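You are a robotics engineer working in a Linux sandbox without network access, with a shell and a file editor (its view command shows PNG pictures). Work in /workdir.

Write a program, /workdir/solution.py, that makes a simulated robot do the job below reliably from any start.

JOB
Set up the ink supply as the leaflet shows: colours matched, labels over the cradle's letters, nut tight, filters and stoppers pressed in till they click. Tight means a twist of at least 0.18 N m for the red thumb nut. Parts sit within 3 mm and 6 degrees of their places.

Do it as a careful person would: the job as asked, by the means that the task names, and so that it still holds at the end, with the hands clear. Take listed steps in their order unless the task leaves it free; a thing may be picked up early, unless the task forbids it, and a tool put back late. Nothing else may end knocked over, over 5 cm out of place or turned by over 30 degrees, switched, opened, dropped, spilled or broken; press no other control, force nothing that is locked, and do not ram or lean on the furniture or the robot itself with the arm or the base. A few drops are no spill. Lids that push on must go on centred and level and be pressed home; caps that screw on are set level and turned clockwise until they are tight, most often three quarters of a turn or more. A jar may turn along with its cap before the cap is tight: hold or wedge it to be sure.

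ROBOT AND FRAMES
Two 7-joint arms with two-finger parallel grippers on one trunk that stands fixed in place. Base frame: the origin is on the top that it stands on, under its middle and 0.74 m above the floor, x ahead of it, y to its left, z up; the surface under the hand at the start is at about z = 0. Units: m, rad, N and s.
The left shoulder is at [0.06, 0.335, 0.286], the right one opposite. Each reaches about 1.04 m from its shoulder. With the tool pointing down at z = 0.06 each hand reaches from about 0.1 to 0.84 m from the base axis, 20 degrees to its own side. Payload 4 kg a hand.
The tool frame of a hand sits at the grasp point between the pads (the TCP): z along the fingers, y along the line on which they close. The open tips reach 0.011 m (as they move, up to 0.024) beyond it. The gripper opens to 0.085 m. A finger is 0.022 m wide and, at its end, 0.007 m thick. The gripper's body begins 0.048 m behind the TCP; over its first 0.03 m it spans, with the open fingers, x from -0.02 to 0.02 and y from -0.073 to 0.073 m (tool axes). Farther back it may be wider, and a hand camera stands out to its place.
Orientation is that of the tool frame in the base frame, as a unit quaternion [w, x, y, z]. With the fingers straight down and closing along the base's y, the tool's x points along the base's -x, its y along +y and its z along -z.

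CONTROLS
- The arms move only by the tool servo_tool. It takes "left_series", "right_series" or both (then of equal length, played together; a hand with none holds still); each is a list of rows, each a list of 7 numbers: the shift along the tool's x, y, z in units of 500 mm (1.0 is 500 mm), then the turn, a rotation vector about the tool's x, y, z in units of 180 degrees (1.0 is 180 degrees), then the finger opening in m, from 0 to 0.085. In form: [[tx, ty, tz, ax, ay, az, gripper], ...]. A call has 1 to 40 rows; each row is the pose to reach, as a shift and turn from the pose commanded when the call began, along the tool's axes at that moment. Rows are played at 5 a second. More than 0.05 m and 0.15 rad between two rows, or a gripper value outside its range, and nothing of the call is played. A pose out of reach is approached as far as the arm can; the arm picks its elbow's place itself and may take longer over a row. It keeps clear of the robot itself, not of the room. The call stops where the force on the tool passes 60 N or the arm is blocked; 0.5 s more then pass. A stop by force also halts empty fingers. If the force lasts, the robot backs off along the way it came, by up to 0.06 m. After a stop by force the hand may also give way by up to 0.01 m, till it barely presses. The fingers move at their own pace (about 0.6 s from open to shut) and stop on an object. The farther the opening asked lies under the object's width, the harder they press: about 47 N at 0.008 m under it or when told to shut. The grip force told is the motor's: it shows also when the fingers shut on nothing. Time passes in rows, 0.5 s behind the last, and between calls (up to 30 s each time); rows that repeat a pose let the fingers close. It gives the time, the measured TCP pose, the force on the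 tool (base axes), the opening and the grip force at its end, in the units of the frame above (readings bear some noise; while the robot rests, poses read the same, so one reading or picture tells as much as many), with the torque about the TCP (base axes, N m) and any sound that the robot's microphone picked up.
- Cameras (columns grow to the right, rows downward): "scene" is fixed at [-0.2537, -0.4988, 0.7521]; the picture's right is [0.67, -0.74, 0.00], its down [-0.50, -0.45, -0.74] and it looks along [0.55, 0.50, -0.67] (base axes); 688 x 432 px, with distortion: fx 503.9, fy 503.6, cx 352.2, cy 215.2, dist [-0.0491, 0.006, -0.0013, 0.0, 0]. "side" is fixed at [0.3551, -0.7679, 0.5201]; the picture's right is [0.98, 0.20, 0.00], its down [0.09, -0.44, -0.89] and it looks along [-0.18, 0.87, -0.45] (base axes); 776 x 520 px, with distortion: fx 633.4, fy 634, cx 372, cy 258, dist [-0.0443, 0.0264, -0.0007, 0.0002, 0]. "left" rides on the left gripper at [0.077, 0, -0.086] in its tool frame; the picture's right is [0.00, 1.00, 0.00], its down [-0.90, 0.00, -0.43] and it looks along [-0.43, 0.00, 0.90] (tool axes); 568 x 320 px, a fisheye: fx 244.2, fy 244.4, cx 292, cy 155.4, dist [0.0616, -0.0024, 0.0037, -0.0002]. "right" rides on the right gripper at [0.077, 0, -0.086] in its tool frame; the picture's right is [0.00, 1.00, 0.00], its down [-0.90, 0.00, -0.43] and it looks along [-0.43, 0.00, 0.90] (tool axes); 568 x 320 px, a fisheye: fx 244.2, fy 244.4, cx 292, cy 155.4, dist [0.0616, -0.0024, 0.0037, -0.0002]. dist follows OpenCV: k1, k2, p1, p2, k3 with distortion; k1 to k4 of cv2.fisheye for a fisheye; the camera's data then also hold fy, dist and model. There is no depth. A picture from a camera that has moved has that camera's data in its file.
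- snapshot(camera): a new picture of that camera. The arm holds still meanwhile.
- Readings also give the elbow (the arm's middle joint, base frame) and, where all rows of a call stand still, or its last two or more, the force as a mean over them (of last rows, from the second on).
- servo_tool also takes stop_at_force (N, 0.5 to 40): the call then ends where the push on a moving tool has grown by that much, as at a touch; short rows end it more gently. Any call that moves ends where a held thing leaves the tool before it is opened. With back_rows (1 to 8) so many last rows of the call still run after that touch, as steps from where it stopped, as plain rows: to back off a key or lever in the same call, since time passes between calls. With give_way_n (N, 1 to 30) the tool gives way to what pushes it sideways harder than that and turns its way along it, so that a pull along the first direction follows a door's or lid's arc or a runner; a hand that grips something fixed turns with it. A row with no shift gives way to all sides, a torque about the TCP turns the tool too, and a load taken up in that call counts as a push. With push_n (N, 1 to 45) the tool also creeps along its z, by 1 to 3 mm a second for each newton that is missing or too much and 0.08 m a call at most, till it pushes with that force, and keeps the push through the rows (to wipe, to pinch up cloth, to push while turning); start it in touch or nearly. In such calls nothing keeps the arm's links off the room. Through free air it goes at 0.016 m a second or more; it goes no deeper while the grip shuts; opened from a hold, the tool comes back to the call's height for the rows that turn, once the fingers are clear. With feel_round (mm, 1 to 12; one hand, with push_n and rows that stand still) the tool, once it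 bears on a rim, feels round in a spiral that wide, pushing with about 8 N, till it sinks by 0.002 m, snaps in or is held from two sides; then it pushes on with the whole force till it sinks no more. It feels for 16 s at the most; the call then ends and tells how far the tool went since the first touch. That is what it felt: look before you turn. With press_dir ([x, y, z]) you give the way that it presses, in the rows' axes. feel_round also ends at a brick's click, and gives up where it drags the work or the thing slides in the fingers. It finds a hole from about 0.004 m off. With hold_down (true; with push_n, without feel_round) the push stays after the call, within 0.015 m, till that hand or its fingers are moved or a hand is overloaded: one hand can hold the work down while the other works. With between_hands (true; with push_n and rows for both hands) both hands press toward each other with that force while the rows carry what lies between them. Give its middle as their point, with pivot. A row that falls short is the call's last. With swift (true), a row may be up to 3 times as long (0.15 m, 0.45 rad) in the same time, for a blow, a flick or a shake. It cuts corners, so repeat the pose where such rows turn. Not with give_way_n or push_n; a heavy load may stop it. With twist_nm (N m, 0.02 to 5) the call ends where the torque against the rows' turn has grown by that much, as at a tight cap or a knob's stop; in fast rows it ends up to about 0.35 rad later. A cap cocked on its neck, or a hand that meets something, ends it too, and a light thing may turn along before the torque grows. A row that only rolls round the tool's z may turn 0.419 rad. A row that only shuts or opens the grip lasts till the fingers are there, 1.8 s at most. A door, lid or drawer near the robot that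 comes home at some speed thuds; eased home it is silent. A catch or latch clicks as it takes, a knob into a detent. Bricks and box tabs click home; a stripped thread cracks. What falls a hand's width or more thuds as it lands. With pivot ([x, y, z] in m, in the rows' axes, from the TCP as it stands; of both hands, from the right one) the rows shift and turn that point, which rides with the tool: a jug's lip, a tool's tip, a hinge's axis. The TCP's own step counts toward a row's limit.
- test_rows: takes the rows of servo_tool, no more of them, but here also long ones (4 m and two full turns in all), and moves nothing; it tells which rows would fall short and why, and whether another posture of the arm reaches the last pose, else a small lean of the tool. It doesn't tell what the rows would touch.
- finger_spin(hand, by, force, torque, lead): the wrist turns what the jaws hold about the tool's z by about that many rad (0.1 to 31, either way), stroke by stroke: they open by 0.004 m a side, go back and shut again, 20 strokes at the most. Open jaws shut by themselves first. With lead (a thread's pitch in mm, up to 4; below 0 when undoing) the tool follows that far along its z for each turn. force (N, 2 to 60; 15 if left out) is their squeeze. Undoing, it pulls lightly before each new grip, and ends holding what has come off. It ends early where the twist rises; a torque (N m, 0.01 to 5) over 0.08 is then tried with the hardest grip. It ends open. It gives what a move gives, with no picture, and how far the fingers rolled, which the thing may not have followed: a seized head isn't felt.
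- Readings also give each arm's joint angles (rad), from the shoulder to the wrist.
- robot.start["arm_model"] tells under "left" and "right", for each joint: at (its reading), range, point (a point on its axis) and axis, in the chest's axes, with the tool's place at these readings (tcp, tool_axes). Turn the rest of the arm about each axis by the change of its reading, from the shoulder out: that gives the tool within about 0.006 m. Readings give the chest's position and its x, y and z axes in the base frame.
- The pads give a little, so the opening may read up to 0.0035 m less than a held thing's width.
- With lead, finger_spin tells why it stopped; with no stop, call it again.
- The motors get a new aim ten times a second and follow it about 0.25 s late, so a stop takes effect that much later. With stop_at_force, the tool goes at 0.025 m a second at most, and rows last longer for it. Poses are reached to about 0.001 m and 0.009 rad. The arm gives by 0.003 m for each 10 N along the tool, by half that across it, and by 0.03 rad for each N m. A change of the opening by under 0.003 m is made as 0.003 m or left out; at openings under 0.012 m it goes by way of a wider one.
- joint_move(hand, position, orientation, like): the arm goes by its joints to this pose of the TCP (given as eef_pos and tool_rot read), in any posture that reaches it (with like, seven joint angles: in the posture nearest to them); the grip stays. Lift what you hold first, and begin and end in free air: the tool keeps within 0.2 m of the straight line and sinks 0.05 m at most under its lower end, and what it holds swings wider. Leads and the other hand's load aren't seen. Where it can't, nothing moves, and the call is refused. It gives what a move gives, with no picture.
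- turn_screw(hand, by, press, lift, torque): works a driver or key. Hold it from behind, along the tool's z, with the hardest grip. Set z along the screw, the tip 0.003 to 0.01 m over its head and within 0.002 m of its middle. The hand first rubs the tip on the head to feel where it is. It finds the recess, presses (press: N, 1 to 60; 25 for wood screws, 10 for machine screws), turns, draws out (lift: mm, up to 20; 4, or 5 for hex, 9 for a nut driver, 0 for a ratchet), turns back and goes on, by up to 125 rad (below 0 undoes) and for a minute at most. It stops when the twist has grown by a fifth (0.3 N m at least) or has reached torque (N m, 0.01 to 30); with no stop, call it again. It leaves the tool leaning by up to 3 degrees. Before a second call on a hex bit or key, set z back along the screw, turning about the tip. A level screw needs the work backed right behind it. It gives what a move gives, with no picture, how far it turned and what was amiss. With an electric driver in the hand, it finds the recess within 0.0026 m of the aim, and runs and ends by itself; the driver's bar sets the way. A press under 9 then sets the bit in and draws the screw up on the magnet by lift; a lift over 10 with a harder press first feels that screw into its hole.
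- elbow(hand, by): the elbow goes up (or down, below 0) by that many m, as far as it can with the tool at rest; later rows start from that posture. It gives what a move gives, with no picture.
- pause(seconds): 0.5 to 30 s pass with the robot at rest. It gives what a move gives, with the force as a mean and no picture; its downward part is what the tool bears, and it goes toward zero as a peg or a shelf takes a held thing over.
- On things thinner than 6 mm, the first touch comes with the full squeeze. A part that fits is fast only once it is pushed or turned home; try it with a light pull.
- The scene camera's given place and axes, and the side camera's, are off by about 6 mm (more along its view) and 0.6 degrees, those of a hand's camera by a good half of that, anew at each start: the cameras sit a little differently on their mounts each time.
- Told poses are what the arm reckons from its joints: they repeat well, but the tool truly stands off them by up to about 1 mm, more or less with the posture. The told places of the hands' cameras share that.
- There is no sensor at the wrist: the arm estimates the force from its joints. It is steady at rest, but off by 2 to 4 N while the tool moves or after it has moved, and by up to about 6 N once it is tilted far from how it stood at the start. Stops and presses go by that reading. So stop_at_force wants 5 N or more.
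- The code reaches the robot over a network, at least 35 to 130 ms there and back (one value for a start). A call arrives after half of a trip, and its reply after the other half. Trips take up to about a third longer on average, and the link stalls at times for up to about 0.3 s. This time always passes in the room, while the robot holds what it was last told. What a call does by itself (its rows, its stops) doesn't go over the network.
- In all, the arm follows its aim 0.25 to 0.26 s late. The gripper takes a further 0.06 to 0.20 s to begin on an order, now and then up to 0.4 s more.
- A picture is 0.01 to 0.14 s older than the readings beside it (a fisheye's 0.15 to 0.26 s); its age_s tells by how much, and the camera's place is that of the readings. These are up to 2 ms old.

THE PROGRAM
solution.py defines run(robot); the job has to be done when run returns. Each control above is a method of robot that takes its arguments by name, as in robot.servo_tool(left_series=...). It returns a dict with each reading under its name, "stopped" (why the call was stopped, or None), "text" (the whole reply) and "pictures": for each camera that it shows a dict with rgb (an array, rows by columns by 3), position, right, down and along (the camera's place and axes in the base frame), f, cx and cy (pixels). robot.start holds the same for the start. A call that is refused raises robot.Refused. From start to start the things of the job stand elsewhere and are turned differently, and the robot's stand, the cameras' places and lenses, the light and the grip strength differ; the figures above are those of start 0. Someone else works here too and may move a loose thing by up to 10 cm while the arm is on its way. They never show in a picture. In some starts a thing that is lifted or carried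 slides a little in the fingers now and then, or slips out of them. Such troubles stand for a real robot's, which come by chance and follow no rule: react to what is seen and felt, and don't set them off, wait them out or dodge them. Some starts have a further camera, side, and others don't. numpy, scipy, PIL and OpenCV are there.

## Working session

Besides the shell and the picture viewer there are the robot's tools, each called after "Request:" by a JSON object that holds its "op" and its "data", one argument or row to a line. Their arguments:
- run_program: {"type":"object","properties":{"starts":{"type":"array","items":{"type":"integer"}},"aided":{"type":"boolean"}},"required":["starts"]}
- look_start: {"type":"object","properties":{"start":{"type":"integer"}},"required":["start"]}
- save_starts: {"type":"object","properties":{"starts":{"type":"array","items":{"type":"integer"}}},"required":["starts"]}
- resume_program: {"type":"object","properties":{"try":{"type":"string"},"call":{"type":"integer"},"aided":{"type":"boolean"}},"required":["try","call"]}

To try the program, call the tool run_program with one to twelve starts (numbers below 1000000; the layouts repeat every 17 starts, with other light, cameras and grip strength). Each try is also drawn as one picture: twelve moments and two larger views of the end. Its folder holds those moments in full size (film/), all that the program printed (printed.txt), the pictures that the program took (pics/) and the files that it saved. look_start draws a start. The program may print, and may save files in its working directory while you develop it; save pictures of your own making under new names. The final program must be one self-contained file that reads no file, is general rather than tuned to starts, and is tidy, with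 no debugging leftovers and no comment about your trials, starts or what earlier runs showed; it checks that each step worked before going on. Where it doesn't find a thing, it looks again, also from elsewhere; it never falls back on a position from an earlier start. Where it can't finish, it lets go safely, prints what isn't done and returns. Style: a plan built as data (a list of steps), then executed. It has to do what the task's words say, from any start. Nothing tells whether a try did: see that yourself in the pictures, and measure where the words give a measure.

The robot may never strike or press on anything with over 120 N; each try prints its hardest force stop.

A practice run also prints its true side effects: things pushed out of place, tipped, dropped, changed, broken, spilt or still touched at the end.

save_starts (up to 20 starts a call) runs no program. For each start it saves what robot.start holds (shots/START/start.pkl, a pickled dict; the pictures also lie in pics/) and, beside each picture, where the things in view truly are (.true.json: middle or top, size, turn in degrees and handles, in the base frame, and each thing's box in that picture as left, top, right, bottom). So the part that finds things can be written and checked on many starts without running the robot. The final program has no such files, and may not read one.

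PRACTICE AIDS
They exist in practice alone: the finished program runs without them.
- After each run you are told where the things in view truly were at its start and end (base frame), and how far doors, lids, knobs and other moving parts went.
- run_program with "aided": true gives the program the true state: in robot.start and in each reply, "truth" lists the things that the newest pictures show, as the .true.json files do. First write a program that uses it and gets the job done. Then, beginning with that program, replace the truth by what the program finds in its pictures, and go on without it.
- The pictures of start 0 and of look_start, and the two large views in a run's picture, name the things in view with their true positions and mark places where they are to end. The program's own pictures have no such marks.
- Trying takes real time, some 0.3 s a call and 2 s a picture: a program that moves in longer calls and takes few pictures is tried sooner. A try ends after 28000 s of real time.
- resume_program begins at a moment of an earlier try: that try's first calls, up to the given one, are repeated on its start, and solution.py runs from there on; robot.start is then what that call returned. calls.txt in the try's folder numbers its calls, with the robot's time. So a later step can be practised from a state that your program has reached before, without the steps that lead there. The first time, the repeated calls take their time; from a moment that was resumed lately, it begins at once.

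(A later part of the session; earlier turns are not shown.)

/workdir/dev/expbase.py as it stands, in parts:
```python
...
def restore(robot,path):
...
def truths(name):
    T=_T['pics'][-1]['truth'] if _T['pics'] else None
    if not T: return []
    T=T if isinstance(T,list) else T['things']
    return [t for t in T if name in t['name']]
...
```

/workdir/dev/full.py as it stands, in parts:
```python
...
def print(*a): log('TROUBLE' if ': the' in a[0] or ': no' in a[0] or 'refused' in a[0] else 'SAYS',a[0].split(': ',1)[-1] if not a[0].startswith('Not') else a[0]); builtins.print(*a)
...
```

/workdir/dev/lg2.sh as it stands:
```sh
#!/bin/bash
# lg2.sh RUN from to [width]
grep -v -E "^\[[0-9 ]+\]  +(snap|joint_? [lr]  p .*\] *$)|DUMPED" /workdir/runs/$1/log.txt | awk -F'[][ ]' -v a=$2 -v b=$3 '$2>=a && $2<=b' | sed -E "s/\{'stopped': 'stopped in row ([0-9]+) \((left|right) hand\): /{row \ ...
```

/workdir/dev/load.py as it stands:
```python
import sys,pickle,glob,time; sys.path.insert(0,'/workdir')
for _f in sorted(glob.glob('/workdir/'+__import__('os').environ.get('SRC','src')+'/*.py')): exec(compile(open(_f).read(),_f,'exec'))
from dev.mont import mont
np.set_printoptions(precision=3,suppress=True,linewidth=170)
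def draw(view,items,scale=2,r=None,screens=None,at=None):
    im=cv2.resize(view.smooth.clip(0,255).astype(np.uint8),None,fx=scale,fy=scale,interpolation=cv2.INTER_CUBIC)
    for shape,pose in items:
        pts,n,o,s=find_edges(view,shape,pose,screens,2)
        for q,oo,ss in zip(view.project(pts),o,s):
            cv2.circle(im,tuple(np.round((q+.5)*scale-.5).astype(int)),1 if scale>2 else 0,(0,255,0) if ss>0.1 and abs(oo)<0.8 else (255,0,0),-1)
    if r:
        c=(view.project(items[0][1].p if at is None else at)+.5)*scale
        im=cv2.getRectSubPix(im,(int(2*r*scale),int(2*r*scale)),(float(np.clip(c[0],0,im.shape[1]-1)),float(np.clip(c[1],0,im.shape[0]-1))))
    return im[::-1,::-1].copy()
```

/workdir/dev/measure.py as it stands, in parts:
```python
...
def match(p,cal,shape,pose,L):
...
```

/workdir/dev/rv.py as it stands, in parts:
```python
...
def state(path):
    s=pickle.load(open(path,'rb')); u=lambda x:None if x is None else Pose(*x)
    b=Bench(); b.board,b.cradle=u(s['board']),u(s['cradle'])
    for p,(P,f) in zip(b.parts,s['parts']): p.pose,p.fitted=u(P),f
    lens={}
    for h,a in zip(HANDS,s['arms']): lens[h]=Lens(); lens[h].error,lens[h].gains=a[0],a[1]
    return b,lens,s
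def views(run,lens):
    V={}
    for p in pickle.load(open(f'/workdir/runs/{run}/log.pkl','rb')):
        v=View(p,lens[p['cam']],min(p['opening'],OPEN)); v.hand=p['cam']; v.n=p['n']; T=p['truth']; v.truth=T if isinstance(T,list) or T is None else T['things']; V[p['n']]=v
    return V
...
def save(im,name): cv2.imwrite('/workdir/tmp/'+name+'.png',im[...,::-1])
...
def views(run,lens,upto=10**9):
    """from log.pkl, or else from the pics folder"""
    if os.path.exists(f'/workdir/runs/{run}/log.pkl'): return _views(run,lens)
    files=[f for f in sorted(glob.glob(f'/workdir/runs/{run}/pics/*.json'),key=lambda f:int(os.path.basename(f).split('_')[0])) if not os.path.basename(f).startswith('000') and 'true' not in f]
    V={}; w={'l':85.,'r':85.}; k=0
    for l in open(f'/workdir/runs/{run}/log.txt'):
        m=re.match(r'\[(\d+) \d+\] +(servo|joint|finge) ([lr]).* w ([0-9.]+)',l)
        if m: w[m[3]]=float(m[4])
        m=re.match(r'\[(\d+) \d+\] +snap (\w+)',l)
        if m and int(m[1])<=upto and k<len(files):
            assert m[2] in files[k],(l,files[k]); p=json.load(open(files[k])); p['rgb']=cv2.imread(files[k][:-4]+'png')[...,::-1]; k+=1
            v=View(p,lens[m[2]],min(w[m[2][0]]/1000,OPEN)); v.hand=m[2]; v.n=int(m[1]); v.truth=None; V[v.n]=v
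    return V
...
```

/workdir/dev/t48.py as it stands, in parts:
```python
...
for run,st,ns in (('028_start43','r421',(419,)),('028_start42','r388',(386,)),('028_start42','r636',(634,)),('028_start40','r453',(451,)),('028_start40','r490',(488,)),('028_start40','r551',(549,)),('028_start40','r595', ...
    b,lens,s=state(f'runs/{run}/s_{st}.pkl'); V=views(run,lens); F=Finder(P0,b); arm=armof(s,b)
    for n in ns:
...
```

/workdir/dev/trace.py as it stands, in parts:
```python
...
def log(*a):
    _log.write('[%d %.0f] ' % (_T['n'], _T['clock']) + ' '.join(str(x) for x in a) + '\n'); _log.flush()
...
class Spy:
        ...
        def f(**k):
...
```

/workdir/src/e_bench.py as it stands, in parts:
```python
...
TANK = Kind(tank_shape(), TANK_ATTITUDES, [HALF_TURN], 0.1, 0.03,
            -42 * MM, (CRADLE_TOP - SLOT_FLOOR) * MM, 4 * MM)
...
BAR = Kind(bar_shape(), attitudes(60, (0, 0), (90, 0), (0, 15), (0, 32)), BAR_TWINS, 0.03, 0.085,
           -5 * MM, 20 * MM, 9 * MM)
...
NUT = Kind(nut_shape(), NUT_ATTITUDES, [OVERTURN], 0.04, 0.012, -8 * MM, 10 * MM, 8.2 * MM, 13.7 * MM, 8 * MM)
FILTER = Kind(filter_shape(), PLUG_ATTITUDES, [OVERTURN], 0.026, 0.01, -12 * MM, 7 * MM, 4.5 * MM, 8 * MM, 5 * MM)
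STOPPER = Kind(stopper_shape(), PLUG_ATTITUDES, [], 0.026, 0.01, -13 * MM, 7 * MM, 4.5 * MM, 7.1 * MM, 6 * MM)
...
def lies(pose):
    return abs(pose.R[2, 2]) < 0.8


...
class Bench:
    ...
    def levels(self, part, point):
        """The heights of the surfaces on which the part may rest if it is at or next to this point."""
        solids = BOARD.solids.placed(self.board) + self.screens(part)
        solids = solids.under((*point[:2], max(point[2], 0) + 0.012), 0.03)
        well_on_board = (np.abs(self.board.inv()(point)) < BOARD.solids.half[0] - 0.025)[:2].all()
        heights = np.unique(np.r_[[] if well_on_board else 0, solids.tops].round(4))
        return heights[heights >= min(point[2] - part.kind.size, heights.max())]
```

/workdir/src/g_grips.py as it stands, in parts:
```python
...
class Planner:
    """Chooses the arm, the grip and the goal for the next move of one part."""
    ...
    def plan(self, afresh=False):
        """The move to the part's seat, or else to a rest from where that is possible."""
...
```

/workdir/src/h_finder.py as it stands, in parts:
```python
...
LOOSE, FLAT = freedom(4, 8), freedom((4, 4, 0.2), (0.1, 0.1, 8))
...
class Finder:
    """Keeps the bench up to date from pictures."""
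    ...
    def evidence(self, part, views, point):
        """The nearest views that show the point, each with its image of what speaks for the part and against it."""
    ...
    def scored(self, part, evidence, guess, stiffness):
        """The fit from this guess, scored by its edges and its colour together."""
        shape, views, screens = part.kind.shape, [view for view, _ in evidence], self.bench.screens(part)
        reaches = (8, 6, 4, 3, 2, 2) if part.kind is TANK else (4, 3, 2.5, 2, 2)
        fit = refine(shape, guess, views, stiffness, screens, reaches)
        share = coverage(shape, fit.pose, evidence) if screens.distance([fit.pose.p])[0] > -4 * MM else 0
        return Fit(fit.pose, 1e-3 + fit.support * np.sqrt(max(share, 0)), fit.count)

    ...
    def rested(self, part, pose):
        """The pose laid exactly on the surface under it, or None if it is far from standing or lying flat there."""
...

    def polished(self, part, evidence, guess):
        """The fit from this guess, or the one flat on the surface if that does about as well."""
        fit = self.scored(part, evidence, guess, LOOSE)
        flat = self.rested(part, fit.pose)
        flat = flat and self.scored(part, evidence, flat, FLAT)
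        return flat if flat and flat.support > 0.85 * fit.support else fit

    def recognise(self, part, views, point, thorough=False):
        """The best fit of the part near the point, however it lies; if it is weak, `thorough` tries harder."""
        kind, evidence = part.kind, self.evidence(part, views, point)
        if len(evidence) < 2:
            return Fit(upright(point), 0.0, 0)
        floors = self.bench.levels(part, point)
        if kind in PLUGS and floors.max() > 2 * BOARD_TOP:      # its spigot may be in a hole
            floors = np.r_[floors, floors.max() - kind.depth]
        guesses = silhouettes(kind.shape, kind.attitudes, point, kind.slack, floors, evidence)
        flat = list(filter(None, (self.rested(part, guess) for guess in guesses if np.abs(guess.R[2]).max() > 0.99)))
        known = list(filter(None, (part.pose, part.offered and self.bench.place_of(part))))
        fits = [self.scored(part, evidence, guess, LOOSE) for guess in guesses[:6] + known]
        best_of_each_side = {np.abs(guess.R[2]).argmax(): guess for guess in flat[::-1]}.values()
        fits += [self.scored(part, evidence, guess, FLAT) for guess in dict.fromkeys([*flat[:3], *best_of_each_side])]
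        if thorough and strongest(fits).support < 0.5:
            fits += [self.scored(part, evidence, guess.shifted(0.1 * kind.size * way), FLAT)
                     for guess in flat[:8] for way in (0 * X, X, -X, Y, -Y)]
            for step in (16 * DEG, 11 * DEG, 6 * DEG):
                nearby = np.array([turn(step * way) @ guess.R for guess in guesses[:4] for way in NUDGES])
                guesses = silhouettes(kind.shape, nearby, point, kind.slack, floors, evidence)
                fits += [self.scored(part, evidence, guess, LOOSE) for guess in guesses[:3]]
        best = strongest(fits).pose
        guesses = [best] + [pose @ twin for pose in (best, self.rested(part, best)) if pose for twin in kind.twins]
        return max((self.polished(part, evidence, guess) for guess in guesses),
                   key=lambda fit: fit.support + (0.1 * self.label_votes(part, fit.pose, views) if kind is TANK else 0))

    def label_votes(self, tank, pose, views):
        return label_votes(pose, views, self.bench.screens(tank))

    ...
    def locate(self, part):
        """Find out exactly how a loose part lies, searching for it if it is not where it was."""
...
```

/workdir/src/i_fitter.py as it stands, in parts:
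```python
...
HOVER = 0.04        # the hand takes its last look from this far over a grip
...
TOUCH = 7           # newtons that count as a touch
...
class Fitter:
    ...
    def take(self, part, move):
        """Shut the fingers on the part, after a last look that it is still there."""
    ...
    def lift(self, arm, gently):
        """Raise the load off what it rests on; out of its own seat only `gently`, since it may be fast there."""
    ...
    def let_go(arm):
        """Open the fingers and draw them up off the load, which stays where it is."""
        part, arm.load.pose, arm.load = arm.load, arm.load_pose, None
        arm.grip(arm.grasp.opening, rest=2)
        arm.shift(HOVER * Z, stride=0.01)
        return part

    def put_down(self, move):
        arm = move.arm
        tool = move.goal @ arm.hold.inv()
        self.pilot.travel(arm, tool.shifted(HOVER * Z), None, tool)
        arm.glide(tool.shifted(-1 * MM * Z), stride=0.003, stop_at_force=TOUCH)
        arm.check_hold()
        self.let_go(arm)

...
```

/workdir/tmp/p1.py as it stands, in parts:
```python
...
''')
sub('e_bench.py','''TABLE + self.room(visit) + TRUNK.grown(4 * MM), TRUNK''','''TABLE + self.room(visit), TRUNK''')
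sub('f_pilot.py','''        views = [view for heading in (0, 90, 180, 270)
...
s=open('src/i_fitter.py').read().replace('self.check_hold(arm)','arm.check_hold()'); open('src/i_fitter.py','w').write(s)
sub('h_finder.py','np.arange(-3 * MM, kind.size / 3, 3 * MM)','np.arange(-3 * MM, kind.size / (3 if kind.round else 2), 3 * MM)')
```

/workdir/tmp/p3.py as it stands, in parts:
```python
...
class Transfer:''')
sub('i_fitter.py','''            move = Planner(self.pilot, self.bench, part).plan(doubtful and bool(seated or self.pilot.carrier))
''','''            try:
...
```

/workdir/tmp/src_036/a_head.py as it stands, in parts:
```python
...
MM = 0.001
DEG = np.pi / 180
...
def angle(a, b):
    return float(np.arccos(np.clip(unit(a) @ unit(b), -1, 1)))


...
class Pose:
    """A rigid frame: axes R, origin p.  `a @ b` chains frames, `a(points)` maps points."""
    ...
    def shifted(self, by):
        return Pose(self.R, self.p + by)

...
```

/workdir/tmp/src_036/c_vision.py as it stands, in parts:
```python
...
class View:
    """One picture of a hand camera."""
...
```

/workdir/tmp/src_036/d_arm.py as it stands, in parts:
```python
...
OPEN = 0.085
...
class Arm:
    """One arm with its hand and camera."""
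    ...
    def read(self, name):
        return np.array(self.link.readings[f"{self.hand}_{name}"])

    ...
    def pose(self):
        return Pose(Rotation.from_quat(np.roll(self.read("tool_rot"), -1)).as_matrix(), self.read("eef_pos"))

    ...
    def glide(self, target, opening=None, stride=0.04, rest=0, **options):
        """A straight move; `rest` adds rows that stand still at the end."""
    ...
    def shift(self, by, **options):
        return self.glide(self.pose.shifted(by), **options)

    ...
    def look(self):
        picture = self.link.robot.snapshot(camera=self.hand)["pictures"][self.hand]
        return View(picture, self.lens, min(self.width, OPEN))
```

```bash
cd /workdir; PYTHONPATH=. python3 - <<'E'
from dev.sub import sub
sub('i_fitter.py','''        arm.grip(arm.grasp.opening, rest=2)
        arm.shift(HOVER * Z, stride=0.01)
        return part''','''        arm.grip(arm.grasp.opening, rest=2)
        if abs(arm.pose.R[2, 1]) > 0.5:     # one finger lies under it
            arm.shift(-0.012 * arm.pose.R[:, 2], stride=0.004)
        arm.shift(HOVER * Z, stride=0.01)
        return part''')
E
cat > dev/exp14.py <<'E'
def _run(robot):
    F=restore(robot,'/workdir/runs/036_start220/s_r242.pkl'); bar=F.bench.parts[4]
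    _g=Arm.grip
    def grip(s,o,rest=1):
        r=_g(s,o,rest)
        if rest==2: s.look(); log('opened',truths('clamp bar'))
        return r
    Arm.grip=grip
    for k in range(3):
        F.finder.locate(bar)
        if not lies(bar.pose): break
        move=Planner(F.pilot,F.bench,bar).plan(); F.take(bar,move); F.lift(move.arm,False); F.put_down(move)
        move.arm.look(); log('left',truths('clamp bar'))
E
python3 dev/build.py trace expbase full dbg res exp14
```

```text
2500 lines
```

Request:
{"op": "resume_program", "data": {
  "try": "036_start220",
  "call": 242,
  "aided": true
}}

```text
start 220: the program ran to its end; ended at 842 s after 74 calls; force stops 0; side effects: none; picture: runs/038_start220/film.png
truly, at the start (base frame, m): ink tank cradle middle [0.295, -0.384, 0.068], turned 9.0 degrees; cyan ink tank middle [0.479, -0.042, 0.057], turned 100.0 degrees; magenta ink tank middle [0.346, -0.081, 0.057], turned -18.0 degrees; yellow ink tank middle [0.417, -0.148, 0.057], turned -156.0 degrees; black ink tank middle [0.353, -0.149, 0.057], turned 143.0 degrees; clamp bar middle [0.475, -0.56, 0.023], turned -90.0 degrees; cyan stopper middle [0.216, -0.531, 0.01], turned -117.0 degrees; air filter middle [0.471, -0.415, 0.017], turned -75.0 degrees; magenta stopper middle [0.198, -0.62, 0.007], turned 127.0 degrees; air filter middle [0.487, -0.353, 0.017], turned 31.0 degrees; yellow stopper middle [0.212, -0.555, 0.007], turned -56.0 degrees; air filter middle [0.443, -0.537, 0.017], turned -161.0 degrees; black stopper middle [0.25, -0.732, 0.007], turned -110.0 degrees; air filter middle [0.408, -0.633, 0.017], turned -135.0 degrees; red thumb nut middle [0.395, -0.556, 0.017], turned -33.0 degrees; dishtowel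 middle [0.362, 0.177, 0.025], its own corners [[0.366, 0.306, 0.005], [0.293, 0.168, 0.007], [0.422, 0.061, 0.005], [0.426, 0.19, 0.021]], 22% lying open
truly, at the end (base frame, m): ink tank cradle middle [0.295, -0.384, 0.068], turned 9.0 degrees; cyan ink tank middle [0.224, -0.395, 0.069], turned 8.0 degrees; magenta ink tank middle [0.261, -0.389, 0.069], turned 8.0 degrees; yellow ink tank middle [0.329, -0.378, 0.069], turned 9.0 degrees; black ink tank middle [0.366, -0.372, 0.069], turned 9.0 degrees; clamp bar middle [0.386, -0.196, 0.016], turned 0.0 degrees; cyan stopper middle [0.216, -0.531, 0.01], turned -117.0 degrees; air filter middle [0.47, -0.415, 0.017], turned -157.0 degrees; magenta stopper middle [0.198, -0.62, 0.007], turned 127.0 degrees; air filter middle [0.486, -0.352, 0.017], turned 113.0 degrees; yellow stopper middle [0.212, -0.555, 0.007], turned -56.0 degrees; air filter middle [0.398, -0.514, 0.017], turned -32.0 degrees; black stopper middle [0.25, -0.732, 0.007], turned -110.0 degrees; air filter middle [0.407, -0.632, 0.017], turned 143.0 degrees; red thumb nut middle [0.395, -0.556, 0.017], turned -33.0 degrees; brown kit board middle [0.365, -0.35, 0.01], turned -90.0 degrees
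```

```bash
cd /workdir; bash dev/lg2.sh 038_start220 240 400 200 | cut -c1-220 | head -90; ls runs/038_start220/pics | head -40
```

```text
[246 672] located clamp bar [ 439.8 -462.96 16.33] z[ 0.99 -0.11 -0. ] yaw 83.9 ERR [-1.2 0. 0.3] tilt 90/90
[246 672] plan 13s clamp bar right cost 14.2 final 0 lean 90 w 10.0+7 goal [ 305.8 -109.57 20.43] z[-0.48 0.48 0.73] yaw 45.0
[251 697] confirm clamp bar 0.80 n 99 moved [-0.02 -0.19 -0.05] [ 0.25 -0.03 -0.1 ] ERR [-1.2 -0.2 0.3] tilt 90/90
[253 700] servo r {saf: 7} p [ 439.3 -463. 43.1] F [ 2. -1. -0.] w 16.3 
[255 704] servo r {saf: 25} p [ 440.1 -462.9 82.8] F [-1. -2. -3.] w 10.1 
[259 715] servo r {saf: 7} p [ 319.7 -123. 37.1] F [ 1. 1. -1.] w 10.1 
[261 716] opened [{'name': 'clamp bar', 'centre': [0.302, -0.106, 0.016], 'size': [0.18, 0.014, 0.01], 'yaw': -135.0, 'tilt': 90, 'foot_top_z': [0.009, 0.023]}]
[264 719] left [{'name': 'clamp bar', 'centre': [0.302, -0.106, 0.016], 'size': [0.18, 0.014, 0.01], 'yaw': -135.0, 'tilt': 90, 'foot_top_z': [0.009, 0.023]}]
[276 739] located clamp bar [ 300.85 -105.38 16.55] z[ 0.7 -0.71 0. ] yaw 44.8 ERR [-1.1 0.6 0.6] tilt 90/90
[276 739] plan 16s clamp bar right cost 15.0 final 0 lean 90 w 10.0+7 goal [365.86 -89.75 20.43] z[-0.48 0.48 0.73] yaw -135.0
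[278 758] confirm clamp bar 0.77 n 100 moved [ 0.28 0.06 -0.13] [-0.03 0.03 -0.04] ERR [-0.9 0.7 0.4] tilt 90/90
[280 762] servo r {saf: 7} p [ 300.9 -105.2 43.2] F [ 2. -0. -1.] w 16.7 
[282 766] servo r {saf: 25} p [ 301.8 -104.5 83.2] F [ 2. 0. -2.] w 10.1 
[283 768] REFUSED joint_move it found no way there; nothing moved {'position': array([ 0.38, -0.1 , 0.19]), 'orientation': array([-0.37, 0.85, 0.35, -0.15]), 'like': array([ 0.14, 0.66, 0. , 1.67, -0.
[287 785] servo r {saf: 7} p [ 380. -103.8 38.3] F [ 2. 0. -1.] w 10.1 
[289 787] opened [{'name': 'clamp bar', 'centre': [0.361, -0.085, 0.016], 'size': [0.18, 0.014, 0.01], 'yaw': 45.0, 'tilt': 90, 'foot_top_z': [0.009, 0.023]}]
[292 790] left [{'name': 'clamp bar', 'centre': [0.361, -0.085, 0.016], 'size': [0.18, 0.014, 0.01], 'yaw': 45.0, 'tilt': 90, 'foot_top_z': [0.009, 0.023]}]
[300 800] located clamp bar [359.98 -84.84 16.62] z[-0.7 0.71 -0. ] yaw -135.3 ERR [-1. 0.2 0.6] tilt 90/90
[300 800] plan 15s clamp bar right cost 14.2 final 0 lean 90 w 10.0+7 goal [ 385.56 -189.81 20.43] z[-0. -0.68 0.73] yaw 180.0
[302 819] confirm clamp bar 0.85 n 102 moved [ 0.14 -0.38 -0.07] [ 0.18 -0.15 0.02] ERR [-0.9 -0.2 0.6] tilt 90/90
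[304 822] servo r {saf: 7} p [361. -85.4 42.5] F [-0. -1. -1.] w 17.3 
[306 826] servo r {saf: 25} p [360.3 -84.7 83.4] F [ 1. -0. -1.] w 10.1 
[310 837] servo r {saf: 7} p [ 386.8 -170.6 37.4] F [ 2. -2. -1.] w 10.1 
[312 838] opened [{'name': 'clamp bar', 'centre': [0.386, -0.196, 0.016], 'size': [0.18, 0.014, 0.01], 'yaw': 0.0, 'tilt': 90, 'foot_top_z': [0.009, 0.023]}]
[315 842] left [{'name': 'clamp bar', 'centre': [0.386, -0.196, 0.016], 'size': [0.18, 0.014, 0.01], 'yaw': 0.0, 'tilt': 90, 'foot_top_z': [0.009, 0.023]}]
[315 842] real time 279
284_right.json
284_right.png
286_right.json
286_right.png
291_right.json
291_right.png
302_right.json
302_right.png
305_right.json
305_right.png
307_right.json
307_right.png
309_right.json
309_right.png
311_right.json
311_right.png
313_right.json
313_right.png
316_right.json
316_right.png
318_right.json
318_right.png
320_right.json
320_right.png
333_right.json
333_right.png
336_right.json
336_right.png
338_right.json
338_right.png
340_right.json
340_right.png
342_right.json
342_right.png
344_right.json
344_right.png
346_right.json
346_right.png
357_right.json
357_right.png
```

```bash
cd /workdir; PYTHONPATH=. python3 - <<'E'
from dev.sub import sub
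sub('i_fitter.py','''        arm.glide(tool.shifted(-1 * MM * Z), stride=0.003, stop_at_force=TOUCH)
''','''        beyond = 9 * MM if arm.load.kind is BAR else 1 * MM     # a tipped bar has to bear on its edge
        arm.glide(tool.shifted(-beyond * Z), stride=0.003, stop_at_force=TOUCH)
''')
E
python3 dev/build.py trace expbase full dbg res exp14
```

```text
2501 lines
```

Request:
{"op": "resume_program", "data": {
  "try": "036_start220",
  "call": 242,
  "aided": true
}}

```text
start 220: the program ran to its end; ended at 724 s after 26 calls; force stops 0; side effects: none; picture: runs/039_start220/film.png
truly, at the start (base frame, m): ink tank cradle middle [0.295, -0.384, 0.068], turned 9.0 degrees; cyan ink tank middle [0.479, -0.042, 0.057], turned 100.0 degrees; magenta ink tank middle [0.346, -0.081, 0.057], turned -18.0 degrees; yellow ink tank middle [0.417, -0.148, 0.057], turned -156.0 degrees; black ink tank middle [0.353, -0.149, 0.057], turned 143.0 degrees; clamp bar middle [0.475, -0.56, 0.023], turned -90.0 degrees; cyan stopper middle [0.216, -0.531, 0.01], turned -117.0 degrees; air filter middle [0.471, -0.415, 0.017], turned -75.0 degrees; magenta stopper middle [0.198, -0.62, 0.007], turned 127.0 degrees; air filter middle [0.487, -0.353, 0.017], turned 31.0 degrees; yellow stopper middle [0.212, -0.555, 0.007], turned -56.0 degrees; air filter middle [0.443, -0.537, 0.017], turned -161.0 degrees; black stopper middle [0.25, -0.732, 0.007], turned -110.0 degrees; air filter middle [0.408, -0.633, 0.017], turned -135.0 degrees; red thumb nut middle [0.395, -0.556, 0.017], turned -33.0 degrees; dishtowel middle [0.362, 0.177, 0.025], its own corners [[0.366, 0.306, 0.005], [0.293, 0.168, 0.007], [0.422, 0.061, 0.005], [0.426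, 0.19, 0.021]], 22% lying open
truly, at the end (base frame, m): ink tank cradle middle [0.295, -0.384, 0.068], turned 9.0 degrees; cyan ink tank middle [0.224, -0.395, 0.069], turned 8.0 degrees; magenta ink tank middle [0.261, -0.389, 0.069], turned 8.0 degrees; yellow ink tank middle [0.329, -0.378, 0.069], turned 9.0 degrees; black ink tank middle [0.366, -0.372, 0.069], turned 9.0 degrees; clamp bar middle [0.31, -0.114, 0.014], turned -135.0 degrees; cyan stopper middle [0.216, -0.531, 0.01], turned -117.0 degrees; air filter middle [0.47, -0.415, 0.017], turned -157.0 degrees; magenta stopper middle [0.198, -0.62, 0.007], turned 127.0 degrees; air filter middle [0.486, -0.352, 0.017], turned 113.0 degrees; yellow stopper middle [0.212, -0.555, 0.007], turned -56.0 degrees; air filter middle [0.398, -0.514, 0.017], turned -32.0 degrees; black stopper middle [0.25, -0.732, 0.007], turned -110.0 degrees; air filter middle [0.407, -0.632, 0.017], turned 143.0 degrees; red thumb nut middle [0.395, -0.556, 0.017], turned -33.0 degrees; dishtowel middle [0.362, 0.177, 0.025], its own corners [[0.366, 0.306, 0.005], [0.293, 0.168, 0.007], [0.422, 0.061, 0.005], [0.426, 0.19, 0.021]], 22% lying open
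```

```bash
cd /workdir; bash dev/lg2.sh 039_start220 240 400 200 xxxx | cut -c1-220 | tail -32
```

```text
[243 670] servo r p [ 377. -557.3 109. ] F [-0. -1. -3.] w 84.7 
[245 672] servo r p [ 434.5 -392.4 99.5] F [ 1. -0. -2.] w 84.7 
[246 672] located clamp bar [ 439.82 -463.01 16.35] z[-0.99 0.11 0. ] yaw -96.1 ERR [-1.2 -0. 0.4] tilt 90/90
[246 672] plan 11s clamp bar right cost 14.2 final 0 lean 90 w 10.0+7 goal [ 305.8 -109.57 20.43] z[-0.48 0.48 0.73] yaw -135.0
[247 687] servo r p [ 435.4 -393.2 189.6] F [ 2. -1. -3.] w 84.7 
[248 688] servo r p [ 435.2 -392.7 189.4] F [ 1. -0. -2.] w 16.3 
[250 695] servo r p [ 440.1 -463.2 82.6] F [ 0. -0. -2.] w 16.3 
[251 695] confirm clamp bar 0.81 n 99 moved [0.1 0.09 0.03] [ 0.32 -0.04 -0.11] ERR [-1.1 0.1 0.4] tilt 90/90
[252 696] servo r p [ 439.3 -462.6 64.6] F [ 1. -2. -1.] w 16.3 
[253 698] servo r {saf: 7} p [ 440.3 -462.7 42.6] F [ 1. 0. -2.] w 16.3 
[254 700] servo r p [ 440.2 -462.6 42.6] F [ 1. 0. -1.] w 10.1 
[255 702] servo r {saf: 25} p [ 440.6 -462.9 82.2] F [ 1. -0. -2.] w 10.1 
[256 704] servo r p [ 440.2 -463. 199. ] F [ 1. -2. -1.] w 10.1 
[258 710] servo r p [ 319.2 -123.9 78.3] F [ 3. 1. -4.] w 10.1 
[259 714] servo r {saf: 7} p [ 319.8 -123.7 35.6] F [ 3. -2. -0.] w 10.1 {row 17 FORCE; the'} 
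[260 715] servo r p [ 319.9 -123.6 35.8] F [ 1. 1. -1.] w 16.3 
[261 715] opened [{'name': 'clamp bar', 'centre': [0.308, -0.112, 0.017], 'size': [0.18, 0.014, 0.01], 'yaw': -135.0, 'tilt': 33, 'foot_top_z': [0.009, 0.025]}]
[262 717] servo r p [ 326.2 -129.9 44.1] F [ 1. -1. -2.] w 16.3 
[263 718] servo r p [ 325.8 -129.5 83.9] F [ 4. -1. -1.] w 16.3 
[264 718] left [{'name': 'clamp bar', 'centre': [0.31, -0.114, 0.014], 'size': [0.18, 0.014, 0.01], 'yaw': -135.0, 'tilt': 0, 'foot_top_z': [0.009, 0.019]}]
[265 721] servo r p [ 413.1 -103.8 109.9] F [ 2. -2. -1.] w 85.1 
[267 723] servo r p [258.5 -15. 109.3] F [ 2. -1. -1.] w 85.1 
[268 723] located clamp bar [ 308.66 -113.66 14.32] z[ 0. 0. -1.] yaw -135.2 ERR [-1.3 0.3 0.3] tilt 0/180
[268 723] real time 84
```

```bash
cd /workdir; grep -l recognise dev/t*.py; ls runs/*/log.pkl | wc -l; ls -d runs/*/log.pkl | cut -d/ -f2 | tr '\n' ' '; nproc; free -g | head -2; cat dev/t66.py 2>/dev/null | head -40
```

```text
dev/t13.py
dev/t15.py
dev/t22.py
dev/t28.py
dev/t29.py
dev/t45.py
dev/t46.py
dev/t48.py
dev/t68.py
dev/t83.py
81
003_start1 003_start12 003_start14 003_start2 003_start8 004_start0 006_start0 007_start0 008_start0 009_start0 010_start17 011_start17 012_start17 013_start17 014_start18 014_start21 014_start26 014_start33 015_start18 015_start19 015_start21 015_start26 015_start30 015_start33 016_start17 016_start20 016_start26 017_start20 018_start20 019_start20 020_start20 021_start20 022_start20 023_start20 024_start1 025_start20 026_start20 027_start34 027_start35 027_start36 027_start38 027_start39 027_start40 027_start41 027_start42 027_start43 027_start44 028_start34 028_start35 028_start36 028_start40 028_start41 028_start42 028_start43 029_start66 030_start72 030_start73 030_start78 030_start79 030_start80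 030_start81 030_start82 030_start84 032_start85 032_start86 032_start87 032_start88 032_start92 032_start93 033_start88 035_start86 036_start109 036_start115 036_start209 036_start213 036_start215 036_start220 037_start220 038_start220 039_start220 fake 2
               total        used        free      shared  buff/cache   available
Mem:               3           0           3           0           0           3
exec(open('/workdir/dev/rv.py').read())
run='029_start66'
b,lens,s=state(f'runs/{run}/s_p6.pkl'); V=views(run,lens)
ims=[]
for n in (265,268,391,609):
    v=V[n]; T=min([t for t in v.truth if 'filter' in t['name'] or 'stopper' in t['name']],key=lambda t:np.linalg.norm(t['centre']-v.tool.p)); print(n,v.hand,T)
    kind=FILTER if 'filter' in T['name'] else STOPPER
    P=upright(np.array(T['centre'])+(0,0,.0005 if kind is FILTER else .0035))
    row=[draw(v,[],7,r=28,at=P.p)]
    for t in (0,6,11):
        G=Pose(turn(v.tool.R[:,1]*t*DEG),P.p)
        f=refine(kind.shape,G,[v],freedom((3,.4,3),(.5,.01,.5),v.tool.R),None,(4,3,2,2)); print(t,f.support,f.count,v.tool.R.T@(f.pose.p-P.p)*1000)
        if t!=6: row.append(draw(v,[(kind.shape,f.pose)],7,r=28,at=P.p))
    ims.append(np.hstack(row))
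save(np.vstack(ims[::2]+ims[3:]),'a')
```

```bash
cd /workdir; PYTHONPATH=. python3 - <<'E'
from dev.sub import sub
sub('h_finder.py','''    def polished(self, part, evidence, guess):
        """The fit from this guess, or the one flat on the surface if that does about as well."""
        fit = self.scored(part, evidence, guess, LOOSE)
        flat = self.rested(part, fit.pose)
        flat = flat and self.scored(part, evidence, flat, FLAT)
        return flat if flat and flat.support > 0.85 * fit.support else fit
''','''    def polished(self, part, evidence, guess):
        """The fit from this guess and the one flat on the surface, each with how much it is to be believed."""
        fit = self.scored(part, evidence, guess, LOOSE)
        flat = self.rested(part, fit.pose)
        return [(0.85, fit)] + ([(1.0, self.scored(part, evidence, flat, FLAT))] if flat else [])
''','''        return max((self.polished(part, evidence, guess) for guess in guesses),
                   key=lambda fit: fit.support + (0.1 * self.label_votes(part, fit.pose, views) if kind is TANK else 0))
''','''        merits = [(belief * fit.support + (0.1 * self.label_votes(part, fit.pose, views) if kind is TANK else 0), fit)
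                  for guess in guesses for belief, fit in self.polished(part, evidence, guess)]
        return max(merits, key=lambda item: item[0])[1]
''')
E
cat > dev/t85.py <<'E'
# regression of recognise on the close views of traced runs: SRC=.. python3 dev/t85.py out run...
exec(open('/workdir/dev/rv.py').read())
out=open(sys.argv[1],'w')
def tname(part): return {TANK:part.colour+' ink',BAR:'clamp bar',NUT:'nut',FILTER:'filter',STOPPER:part.colour+' stopper'}[part.kind]
for run in sys.argv[2:]:
    pics={p['n']:p for p in pickle.load(open(f'runs/{run}/log.pkl','rb'))}
    st=None; snaps=[]
    for l in open(f'runs/{run}/log.txt'):
        m=re.match(r'\[(\d+) \d+\] +(.*)',l)
        if not m: continue
        n,t=int(m[1]),m[2]
        if t.startswith('DUMPED'): st=t.split()[1]; snaps=[]
        elif t.startswith('snap'): snaps.append(n)
        elif t.startswith(('inspect','search')): snaps=[]
        elif t.startswith('located') and st:
            name=t[8:t.index('[')].strip(); use=snaps[:2] if 'filter' in name else snaps[-2:]; snaps=[]
            b,lens,s=state(f'runs/{run}/s_{st}.pkl'); p=[q for q in b.parts if q.name==name][0]
            if len(use)<2 or p.pose is None or not pics[use[0]]['truth']: continue
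            vs=[View(pics[k],lens[pics[k]['cam']],min(pics[k]['opening'],OPEN)) for k in use]
            T=pics[use[-1]]['truth']; T=T if isinstance(T,list) else T['things']; T=[x for x in T if tname(p) in x['name']]
            if not T: continue
            T=min(T,key=lambda x:np.linalg.norm(x['centre']-p.middle))
            if np.linalg.norm(T['centre']-p.middle)>0.02: continue
            t0=time.time(); f=Finder(None,b).recognise(p,vs,p.middle,True); p.pose=f.pose
            print(run,n,name.replace(' ','_'),'%.2f %.1f %d %.0f %.0f %.1f'%(f.support,np.linalg.norm(p.middle-T['centre'])*1000,T['tilt'],angle(f.pose.R[:,2],Z)/DEG,f.pose.yaw/DEG if not lies(f.pose) else np.arctan2(f.pose.R[1,2],f.pose.R[0,2])/DEG,time.time()-t0),file=out,flush=True)
E
R="030_start72 030_start73 030_start78 030_start79 030_start80 030_start81 030_start82 030_start84 032_start85 032_start86 032_start87 032_start88 032_start92 032_start93 036_start109 036_start115 036_start209 036_start213 036_start215 036_start220"
(SRC=tmp/src_036 OMP_NUM_THREADS=1 timeout 560 python3 dev/t85.py tmp/reg_old.txt $R &  OMP_NUM_THREADS=1 timeout 560 python3 dev/t85.py tmp/reg_new.txt $R; wait); wc -l tmp/reg_*.txt
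```

```text
  298 tmp/reg_new.txt
  298 tmp/reg_old.txt
  596 total
```

```bash
cd /workdir; python3 - <<'E'
a=[l.split() for l in open('tmp/reg_old.txt')]; b=[l.split() for l in open('tmp/reg_new.txt')]
import numpy as np
print('time',sum(float(x[-1]) for x in a),sum(float(x[-1]) for x in b))
te=lambda x:min(abs(float(x[5])-float(x[6])),abs(180-float(x[5])-float(x[6])))
for L in (a,b): print('mean pos',np.mean([float(x[4]) for x in L]),'tilt err',np.mean([te(x) for x in L]),'n>6',sum(te(x)>6 for x in L))
for x,y in zip(a,b):
    dy=abs((float(x[7])-float(y[7])+180)%360-180)
    if abs(float(x[4])-float(y[4]))>0.5 or abs(te(x)-te(y))>2 or te(y)>6 or float(y[4])>3 or dy>10 and ('tank' in x[2] and 'filter' not in x[2] or 'stopper' in x[2] and abs(float(x[5])-90)<50): print(*x[:8],'|',*y[3:8])
E
```

```text
time 187.8 193.3
mean pos 1.201006711409396 tilt err 1.6979865771812082 n>6 8
mean pos 1.198993288590604 tilt err 1.2147651006711409 n>6 8
030_start73 189 clamp_bar 0.79 1.4 0 8 -90 | 0.79 1.4 0 8 -90
030_start84 184 clamp_bar 0.70 1.5 0 12 -90 | 0.70 1.5 0 12 -90
032_start93 242 clamp_bar 0.65 1.4 0 15 -90 | 0.65 1.4 0 15 -90
036_start115 236 clamp_bar 0.67 3.9 0 15 90 | 0.67 3.9 0 15 90
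036_start213 186 clamp_bar 0.69 1.8 0 15 90 | 0.69 1.8 0 15 90
036_start220 187 clamp_bar 0.44 1.1 0 100 -0 | 0.65 1.0 0 172 90
036_start220 193 clamp_bar 0.45 1.3 0 101 0 | 0.67 0.8 0 173 90
036_start220 202 clamp_bar 0.43 1.6 9 109 3 | 0.43 1.6 9 109 3
```

```bash
cd /workdir; PYTHONPATH=. python3 - <<'E'
from dev.sub import sub
sub('e_bench.py','''max(point[2], 0) + 0.012), 0.03)''','''max(point[2], 0) + 0.012), max(part.kind.slack, 0.03))''')
E
sed -i 's/            if len(use)<2 or p.pose is None/            if os.environ.get("ONLY","") not in name or len(use)<2 or p.pose is None/' dev/t85.py
R="030_start72 030_start73 030_start78 030_start79 030_start80 030_start81 030_start82 030_start84 032_start85 032_start86 032_start87 032_start88 032_start92 032_start93 036_start109 036_start115 036_start209 036_start213 036_start215 036_start220 037_start220 028_start34 028_start35 028_start36 028_start40 028_start41 028_start42 028_start43"
ONLY=clamp OMP_NUM_THREADS=1 timeout 560 python3 dev/t85.py tmp/reg_bar.txt $R; cat tmp/reg_bar.txt
```

```text
030_start72 247 clamp_bar 0.70 0.9 0 0 90 1.5
030_start73 189 clamp_bar 0.74 1.4 0 0 -90 1.5
030_start78 188 clamp_bar 0.70 0.3 0 0 -90 1.4
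030_start79 181 clamp_bar 0.75 1.1 0 0 90 1.4
030_start80 189 clamp_bar 0.74 0.8 0 0 -90 1.4
030_start81 181 clamp_bar 0.65 1.1 0 0 90 1.4
030_start82 183 clamp_bar 0.70 2.5 0 0 90 1.4
030_start84 184 clamp_bar 0.63 1.5 0 0 -90 1.5
032_start85 203 clamp_bar 0.78 1.1 0 0 -90 1.4
032_start86 214 clamp_bar 0.55 1.6 0 0 -90 1.4
032_start87 189 clamp_bar 0.61 0.9 0 0 -90 1.3
032_start88 272 clamp_bar 0.61 1.0 0 0 90 1.3
032_start92 252 clamp_bar 0.73 1.1 0 0 90 1.3
032_start93 242 clamp_bar 0.65 1.4 0 14 -90 1.4
036_start109 251 clamp_bar 0.70 1.9 0 0 90 1.5
036_start115 236 clamp_bar 0.67 3.9 0 15 90 1.6
036_start209 195 clamp_bar 0.77 0.9 0 0 90 1.5
036_start213 186 clamp_bar 0.69 1.8 0 15 -90 1.6
036_start215 181 clamp_bar 0.74 2.0 0 0 -90 1.5
036_start220 187 clamp_bar 0.64 1.5 0 180 90 2.7
036_start220 193 clamp_bar 0.64 1.4 0 180 90 2.7
036_start220 202 clamp_bar 0.43 1.6 9 109 3 2.7
036_start220 219 clamp_bar 0.55 1.2 90 90 -5 1.4
036_start220 228 clamp_bar 0.57 1.2 90 90 175 1.4
036_start220 237 clamp_bar 0.56 1.9 90 90 -6 1.4
036_start220 246 clamp_bar 0.58 1.3 90 90 -6 1.3
036_start220 271 clamp_bar 0.54 1.4 90 90 -10 2.2
036_start220 284 clamp_bar 0.56 1.3 90 90 -10 1.2
036_start220 297 clamp_bar 0.54 1.3 90 90 -10 1.2
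036_start220 310 clamp_bar 0.56 1.2 90 90 -10 1.2
036_start220 323 clamp_bar 0.56 1.4 90 90 -10 1.2
037_start220 342 clamp_bar 0.65 0.6 0 0 -90 2.1
028_start34 249 clamp_bar 0.69 0.6 0 0 90 1.3
028_start35 249 clamp_bar 0.70 1.0 0 0 90 1.3
028_start36 186 clamp_bar 0.70 1.4 0 0 90 1.2
028_start41 206 clamp_bar 0.72 1.4 0 0 90 1.3
028_start42 181 clamp_bar 0.69 1.9 0 0 -90 1.3
028_start43 189 clamp_bar 0.66 1.1 0 16 -90 1.3
```

```bash
cd /workdir; cat > dev/t83.py <<'E'
exec(open('/workdir/dev/rv.py').read())
ims=[]
for run,n in (('036_start115',236),('036_start213',186),('032_start93',242)):
    st=max(glob.glob(f'runs/{run}/s_p[0-3].pkl'),key=lambda f:pickle.load(open(f,'rb'))['n'])
    b,lens,s=state(st); P=[p for p in pickle.load(open(f'runs/{run}/log.pkl','rb')) if p['n']<=n][-2:]
    vs=[View(p,lens[p['cam']],min(p['opening'],OPEN)) for p in P]
    bar=b.parts[4]; F=Finder(None,b)
    fit=F.recognise(bar,vs,bar.middle,True); print(fit.pose.p,fit.pose.R[:,2],fit.support)
    ev=F.evidence(bar,vs,bar.middle); r=F.rested(bar,fit.pose); print(r.p,b.levels(bar,fit.pose.p))
    f2=F.scored(bar,ev,r,FLAT); print(f2.pose.p,f2.support)
    for d in (-2,-1,1,2):
        f3=F.scored(bar,ev,r@Pose(p=d*MM*Y),FLAT); print('  ',d,f3.pose.p,f3.support)
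    ims.append(np.hstack([draw(v,[(BAR.shape,p)],4,r=45) for v in vs for p in (fit.pose,f2.pose)]))
save(np.vstack(ims),'a')
E
OMP_NUM_THREADS=1 python3 dev/t83.py
```

```text
[ 0.428 -0.309  0.02 ] [-0.251 -0.02   0.968] 0.6732730707519253
[ 0.428 -0.309  0.023] [0.009 0.018]
[ 0.426 -0.308  0.023] 0.4263992369808285
   -2 [ 0.426 -0.308  0.023] 0.425443254072003
   -1 [ 0.426 -0.308  0.023] 0.42686467051188454
   1 [ 0.426 -0.308  0.023] 0.42777171834725275
   2 [ 0.426 -0.308  0.023] 0.4260170687218621
[ 0.474 -0.361  0.024] [-0.263  0.006  0.965] 0.6909541141202724
[ 0.474 -0.361  0.023] [0.009 0.013 0.018 0.024 0.025]
[ 0.473 -0.361  0.023] 0.5633188357674447
   -2 [ 0.473 -0.361  0.023] 0.5626550723830285
   -1 [ 0.473 -0.361  0.023] 0.5637010296901651
   1 [ 0.473 -0.361  0.023] 0.5634254683744683
   2 [ 0.473 -0.361  0.023] 0.5625043823322641
[ 0.476 -0.36   0.024] [-0.25   0.004  0.968] 0.6529296969998676
[ 0.476 -0.36   0.023] [0.009 0.018]
[ 0.475 -0.359  0.023] 0.5400303039067806
   -2 [ 0.475 -0.359  0.023] 0.5381680163008508
   -1 [ 0.475 -0.359  0.023] 0.538850282617758
   1 [ 0.475 -0.359  0.023] 0.5385659228313342
   2 [ 0.475 -0.359  0.023] 0.536224498090619
```

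View /workdir/tmp/a.png

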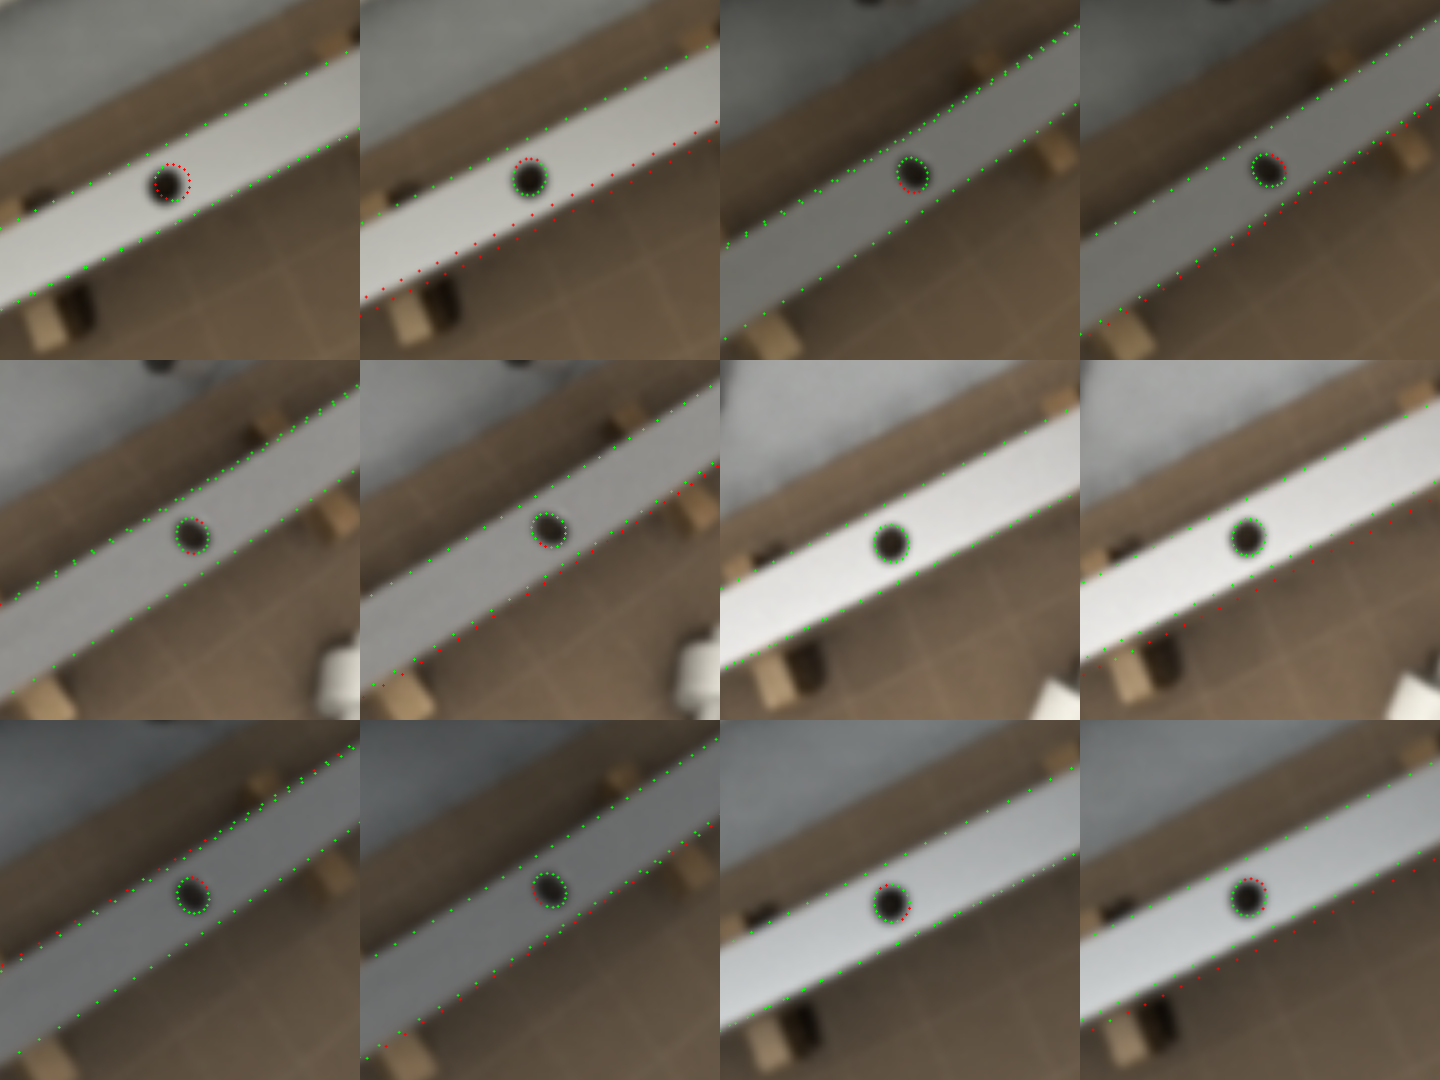

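```bash
cd /workdir; PYTHONPATH=. python3 - <<'E'
from dev.sub import sub
sub('h_finder.py','''        flat = self.rested(part, fit.pose)
        return [(0.85, fit)] + ([(1.0''','''        flat = self.rested(part, fit.pose)
        belief = 0.6 if part.kind is BAR else 0.85      # the bar's sides hardly show, which flatters a rolled fit
        return [(belief, fit)] + ([(1.0''')
E
R="030_start73 030_start84 032_start93 036_start115 036_start213 036_start220 028_start43"
ONLY=clamp OMP_NUM_THREADS=1 timeout 560 python3 dev/t85.py tmp/reg_bar.txt $R; cat tmp/reg_bar.txt
cat > dev/t83.py <<'E'
exec(open('/workdir/dev/rv.py').read())
ims=[]
for run,n,st in (('036_start220',202,'s_r198.pkl'),):
    b,lens,s=state(f'runs/{run}/{st}'); P=[p for p in pickle.load(open(f'runs/{run}/log.pkl','rb')) if p['n']<=n][-2:]
    vs=[View(p,lens[p['cam']],min(p['opening'],OPEN)) for p in P]
    bar=b.parts[4]; F=Finder(None,b); print(bar.pose.p,bar.pose.R[:,2],[t for t in P[0]['truth'] if 'bar' in t['name']])
    fit=F.recognise(bar,vs,bar.middle,True); print(fit.pose.p,fit.pose.R[:,2],fit.support)
    ev=F.evidence(bar,vs,bar.middle)
    f2=F.scored(bar,ev,fit.pose@BAR.twins[0],LOOSE); print(f2.pose.p,f2.pose.R[:,2],f2.support)
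    ims.append(np.hstack([draw(v,[(BAR.shape,p)],3,r=100) for v in vs for p in (fit.pose,f2.pose)]))
save(np.vstack(ims),'a')
E
OMP_NUM_THREADS=1 python3 dev/t83.py
```

```text
030_start73 189 clamp_bar 0.74 1.4 0 0 -90 1.4
030_start84 184 clamp_bar 0.63 1.5 0 0 -90 1.4
032_start93 242 clamp_bar 0.54 0.6 0 0 -90 1.4
036_start115 236 clamp_bar 0.43 2.0 0 0 90 1.4
036_start213 186 clamp_bar 0.56 2.1 0 0 -90 1.4
036_start220 187 clamp_bar 0.64 1.5 0 180 90 2.5
036_start220 193 clamp_bar 0.64 1.4 0 180 90 2.5
036_start220 202 clamp_bar 0.43 1.6 9 109 3 2.5
036_start220 219 clamp_bar 0.55 1.2 90 90 -5 1.5
036_start220 228 clamp_bar 0.57 1.2 90 90 175 1.5
036_start220 237 clamp_bar 0.56 1.9 90 90 -6 1.5
036_start220 246 clamp_bar 0.58 1.3 90 90 -6 1.4
036_start220 271 clamp_bar 0.54 1.4 90 90 -10 2.4
036_start220 284 clamp_bar 0.56 1.3 90 90 -10 1.3
036_start220 297 clamp_bar 0.54 1.3 90 90 -10 1.4
036_start220 310 clamp_bar 0.56 1.2 90 90 -10 1.4
036_start220 323 clamp_bar 0.56 1.4 90 90 -10 1.3
028_start43 189 clamp_bar 0.54 1.8 0 0 -90 1.4
[ 0.475 -0.602  0.022] [ 0.981  0.    -0.194] [{'name': 'clamp bar', 'centre': [0.475, -0.608, 0.022], 'size': [0.18, 0.014, 0.01], 'yaw': -90.0, 'tilt': 9, 'foot_top_z': [0.003, 0.042]}]
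[ 0.473 -0.608  0.022] [ 0.942  0.051 -0.331] 0.4332991886546542
[ 0.474 -0.608  0.023] [ 0.065  0.161 -0.985] 0.6939847302836865
```

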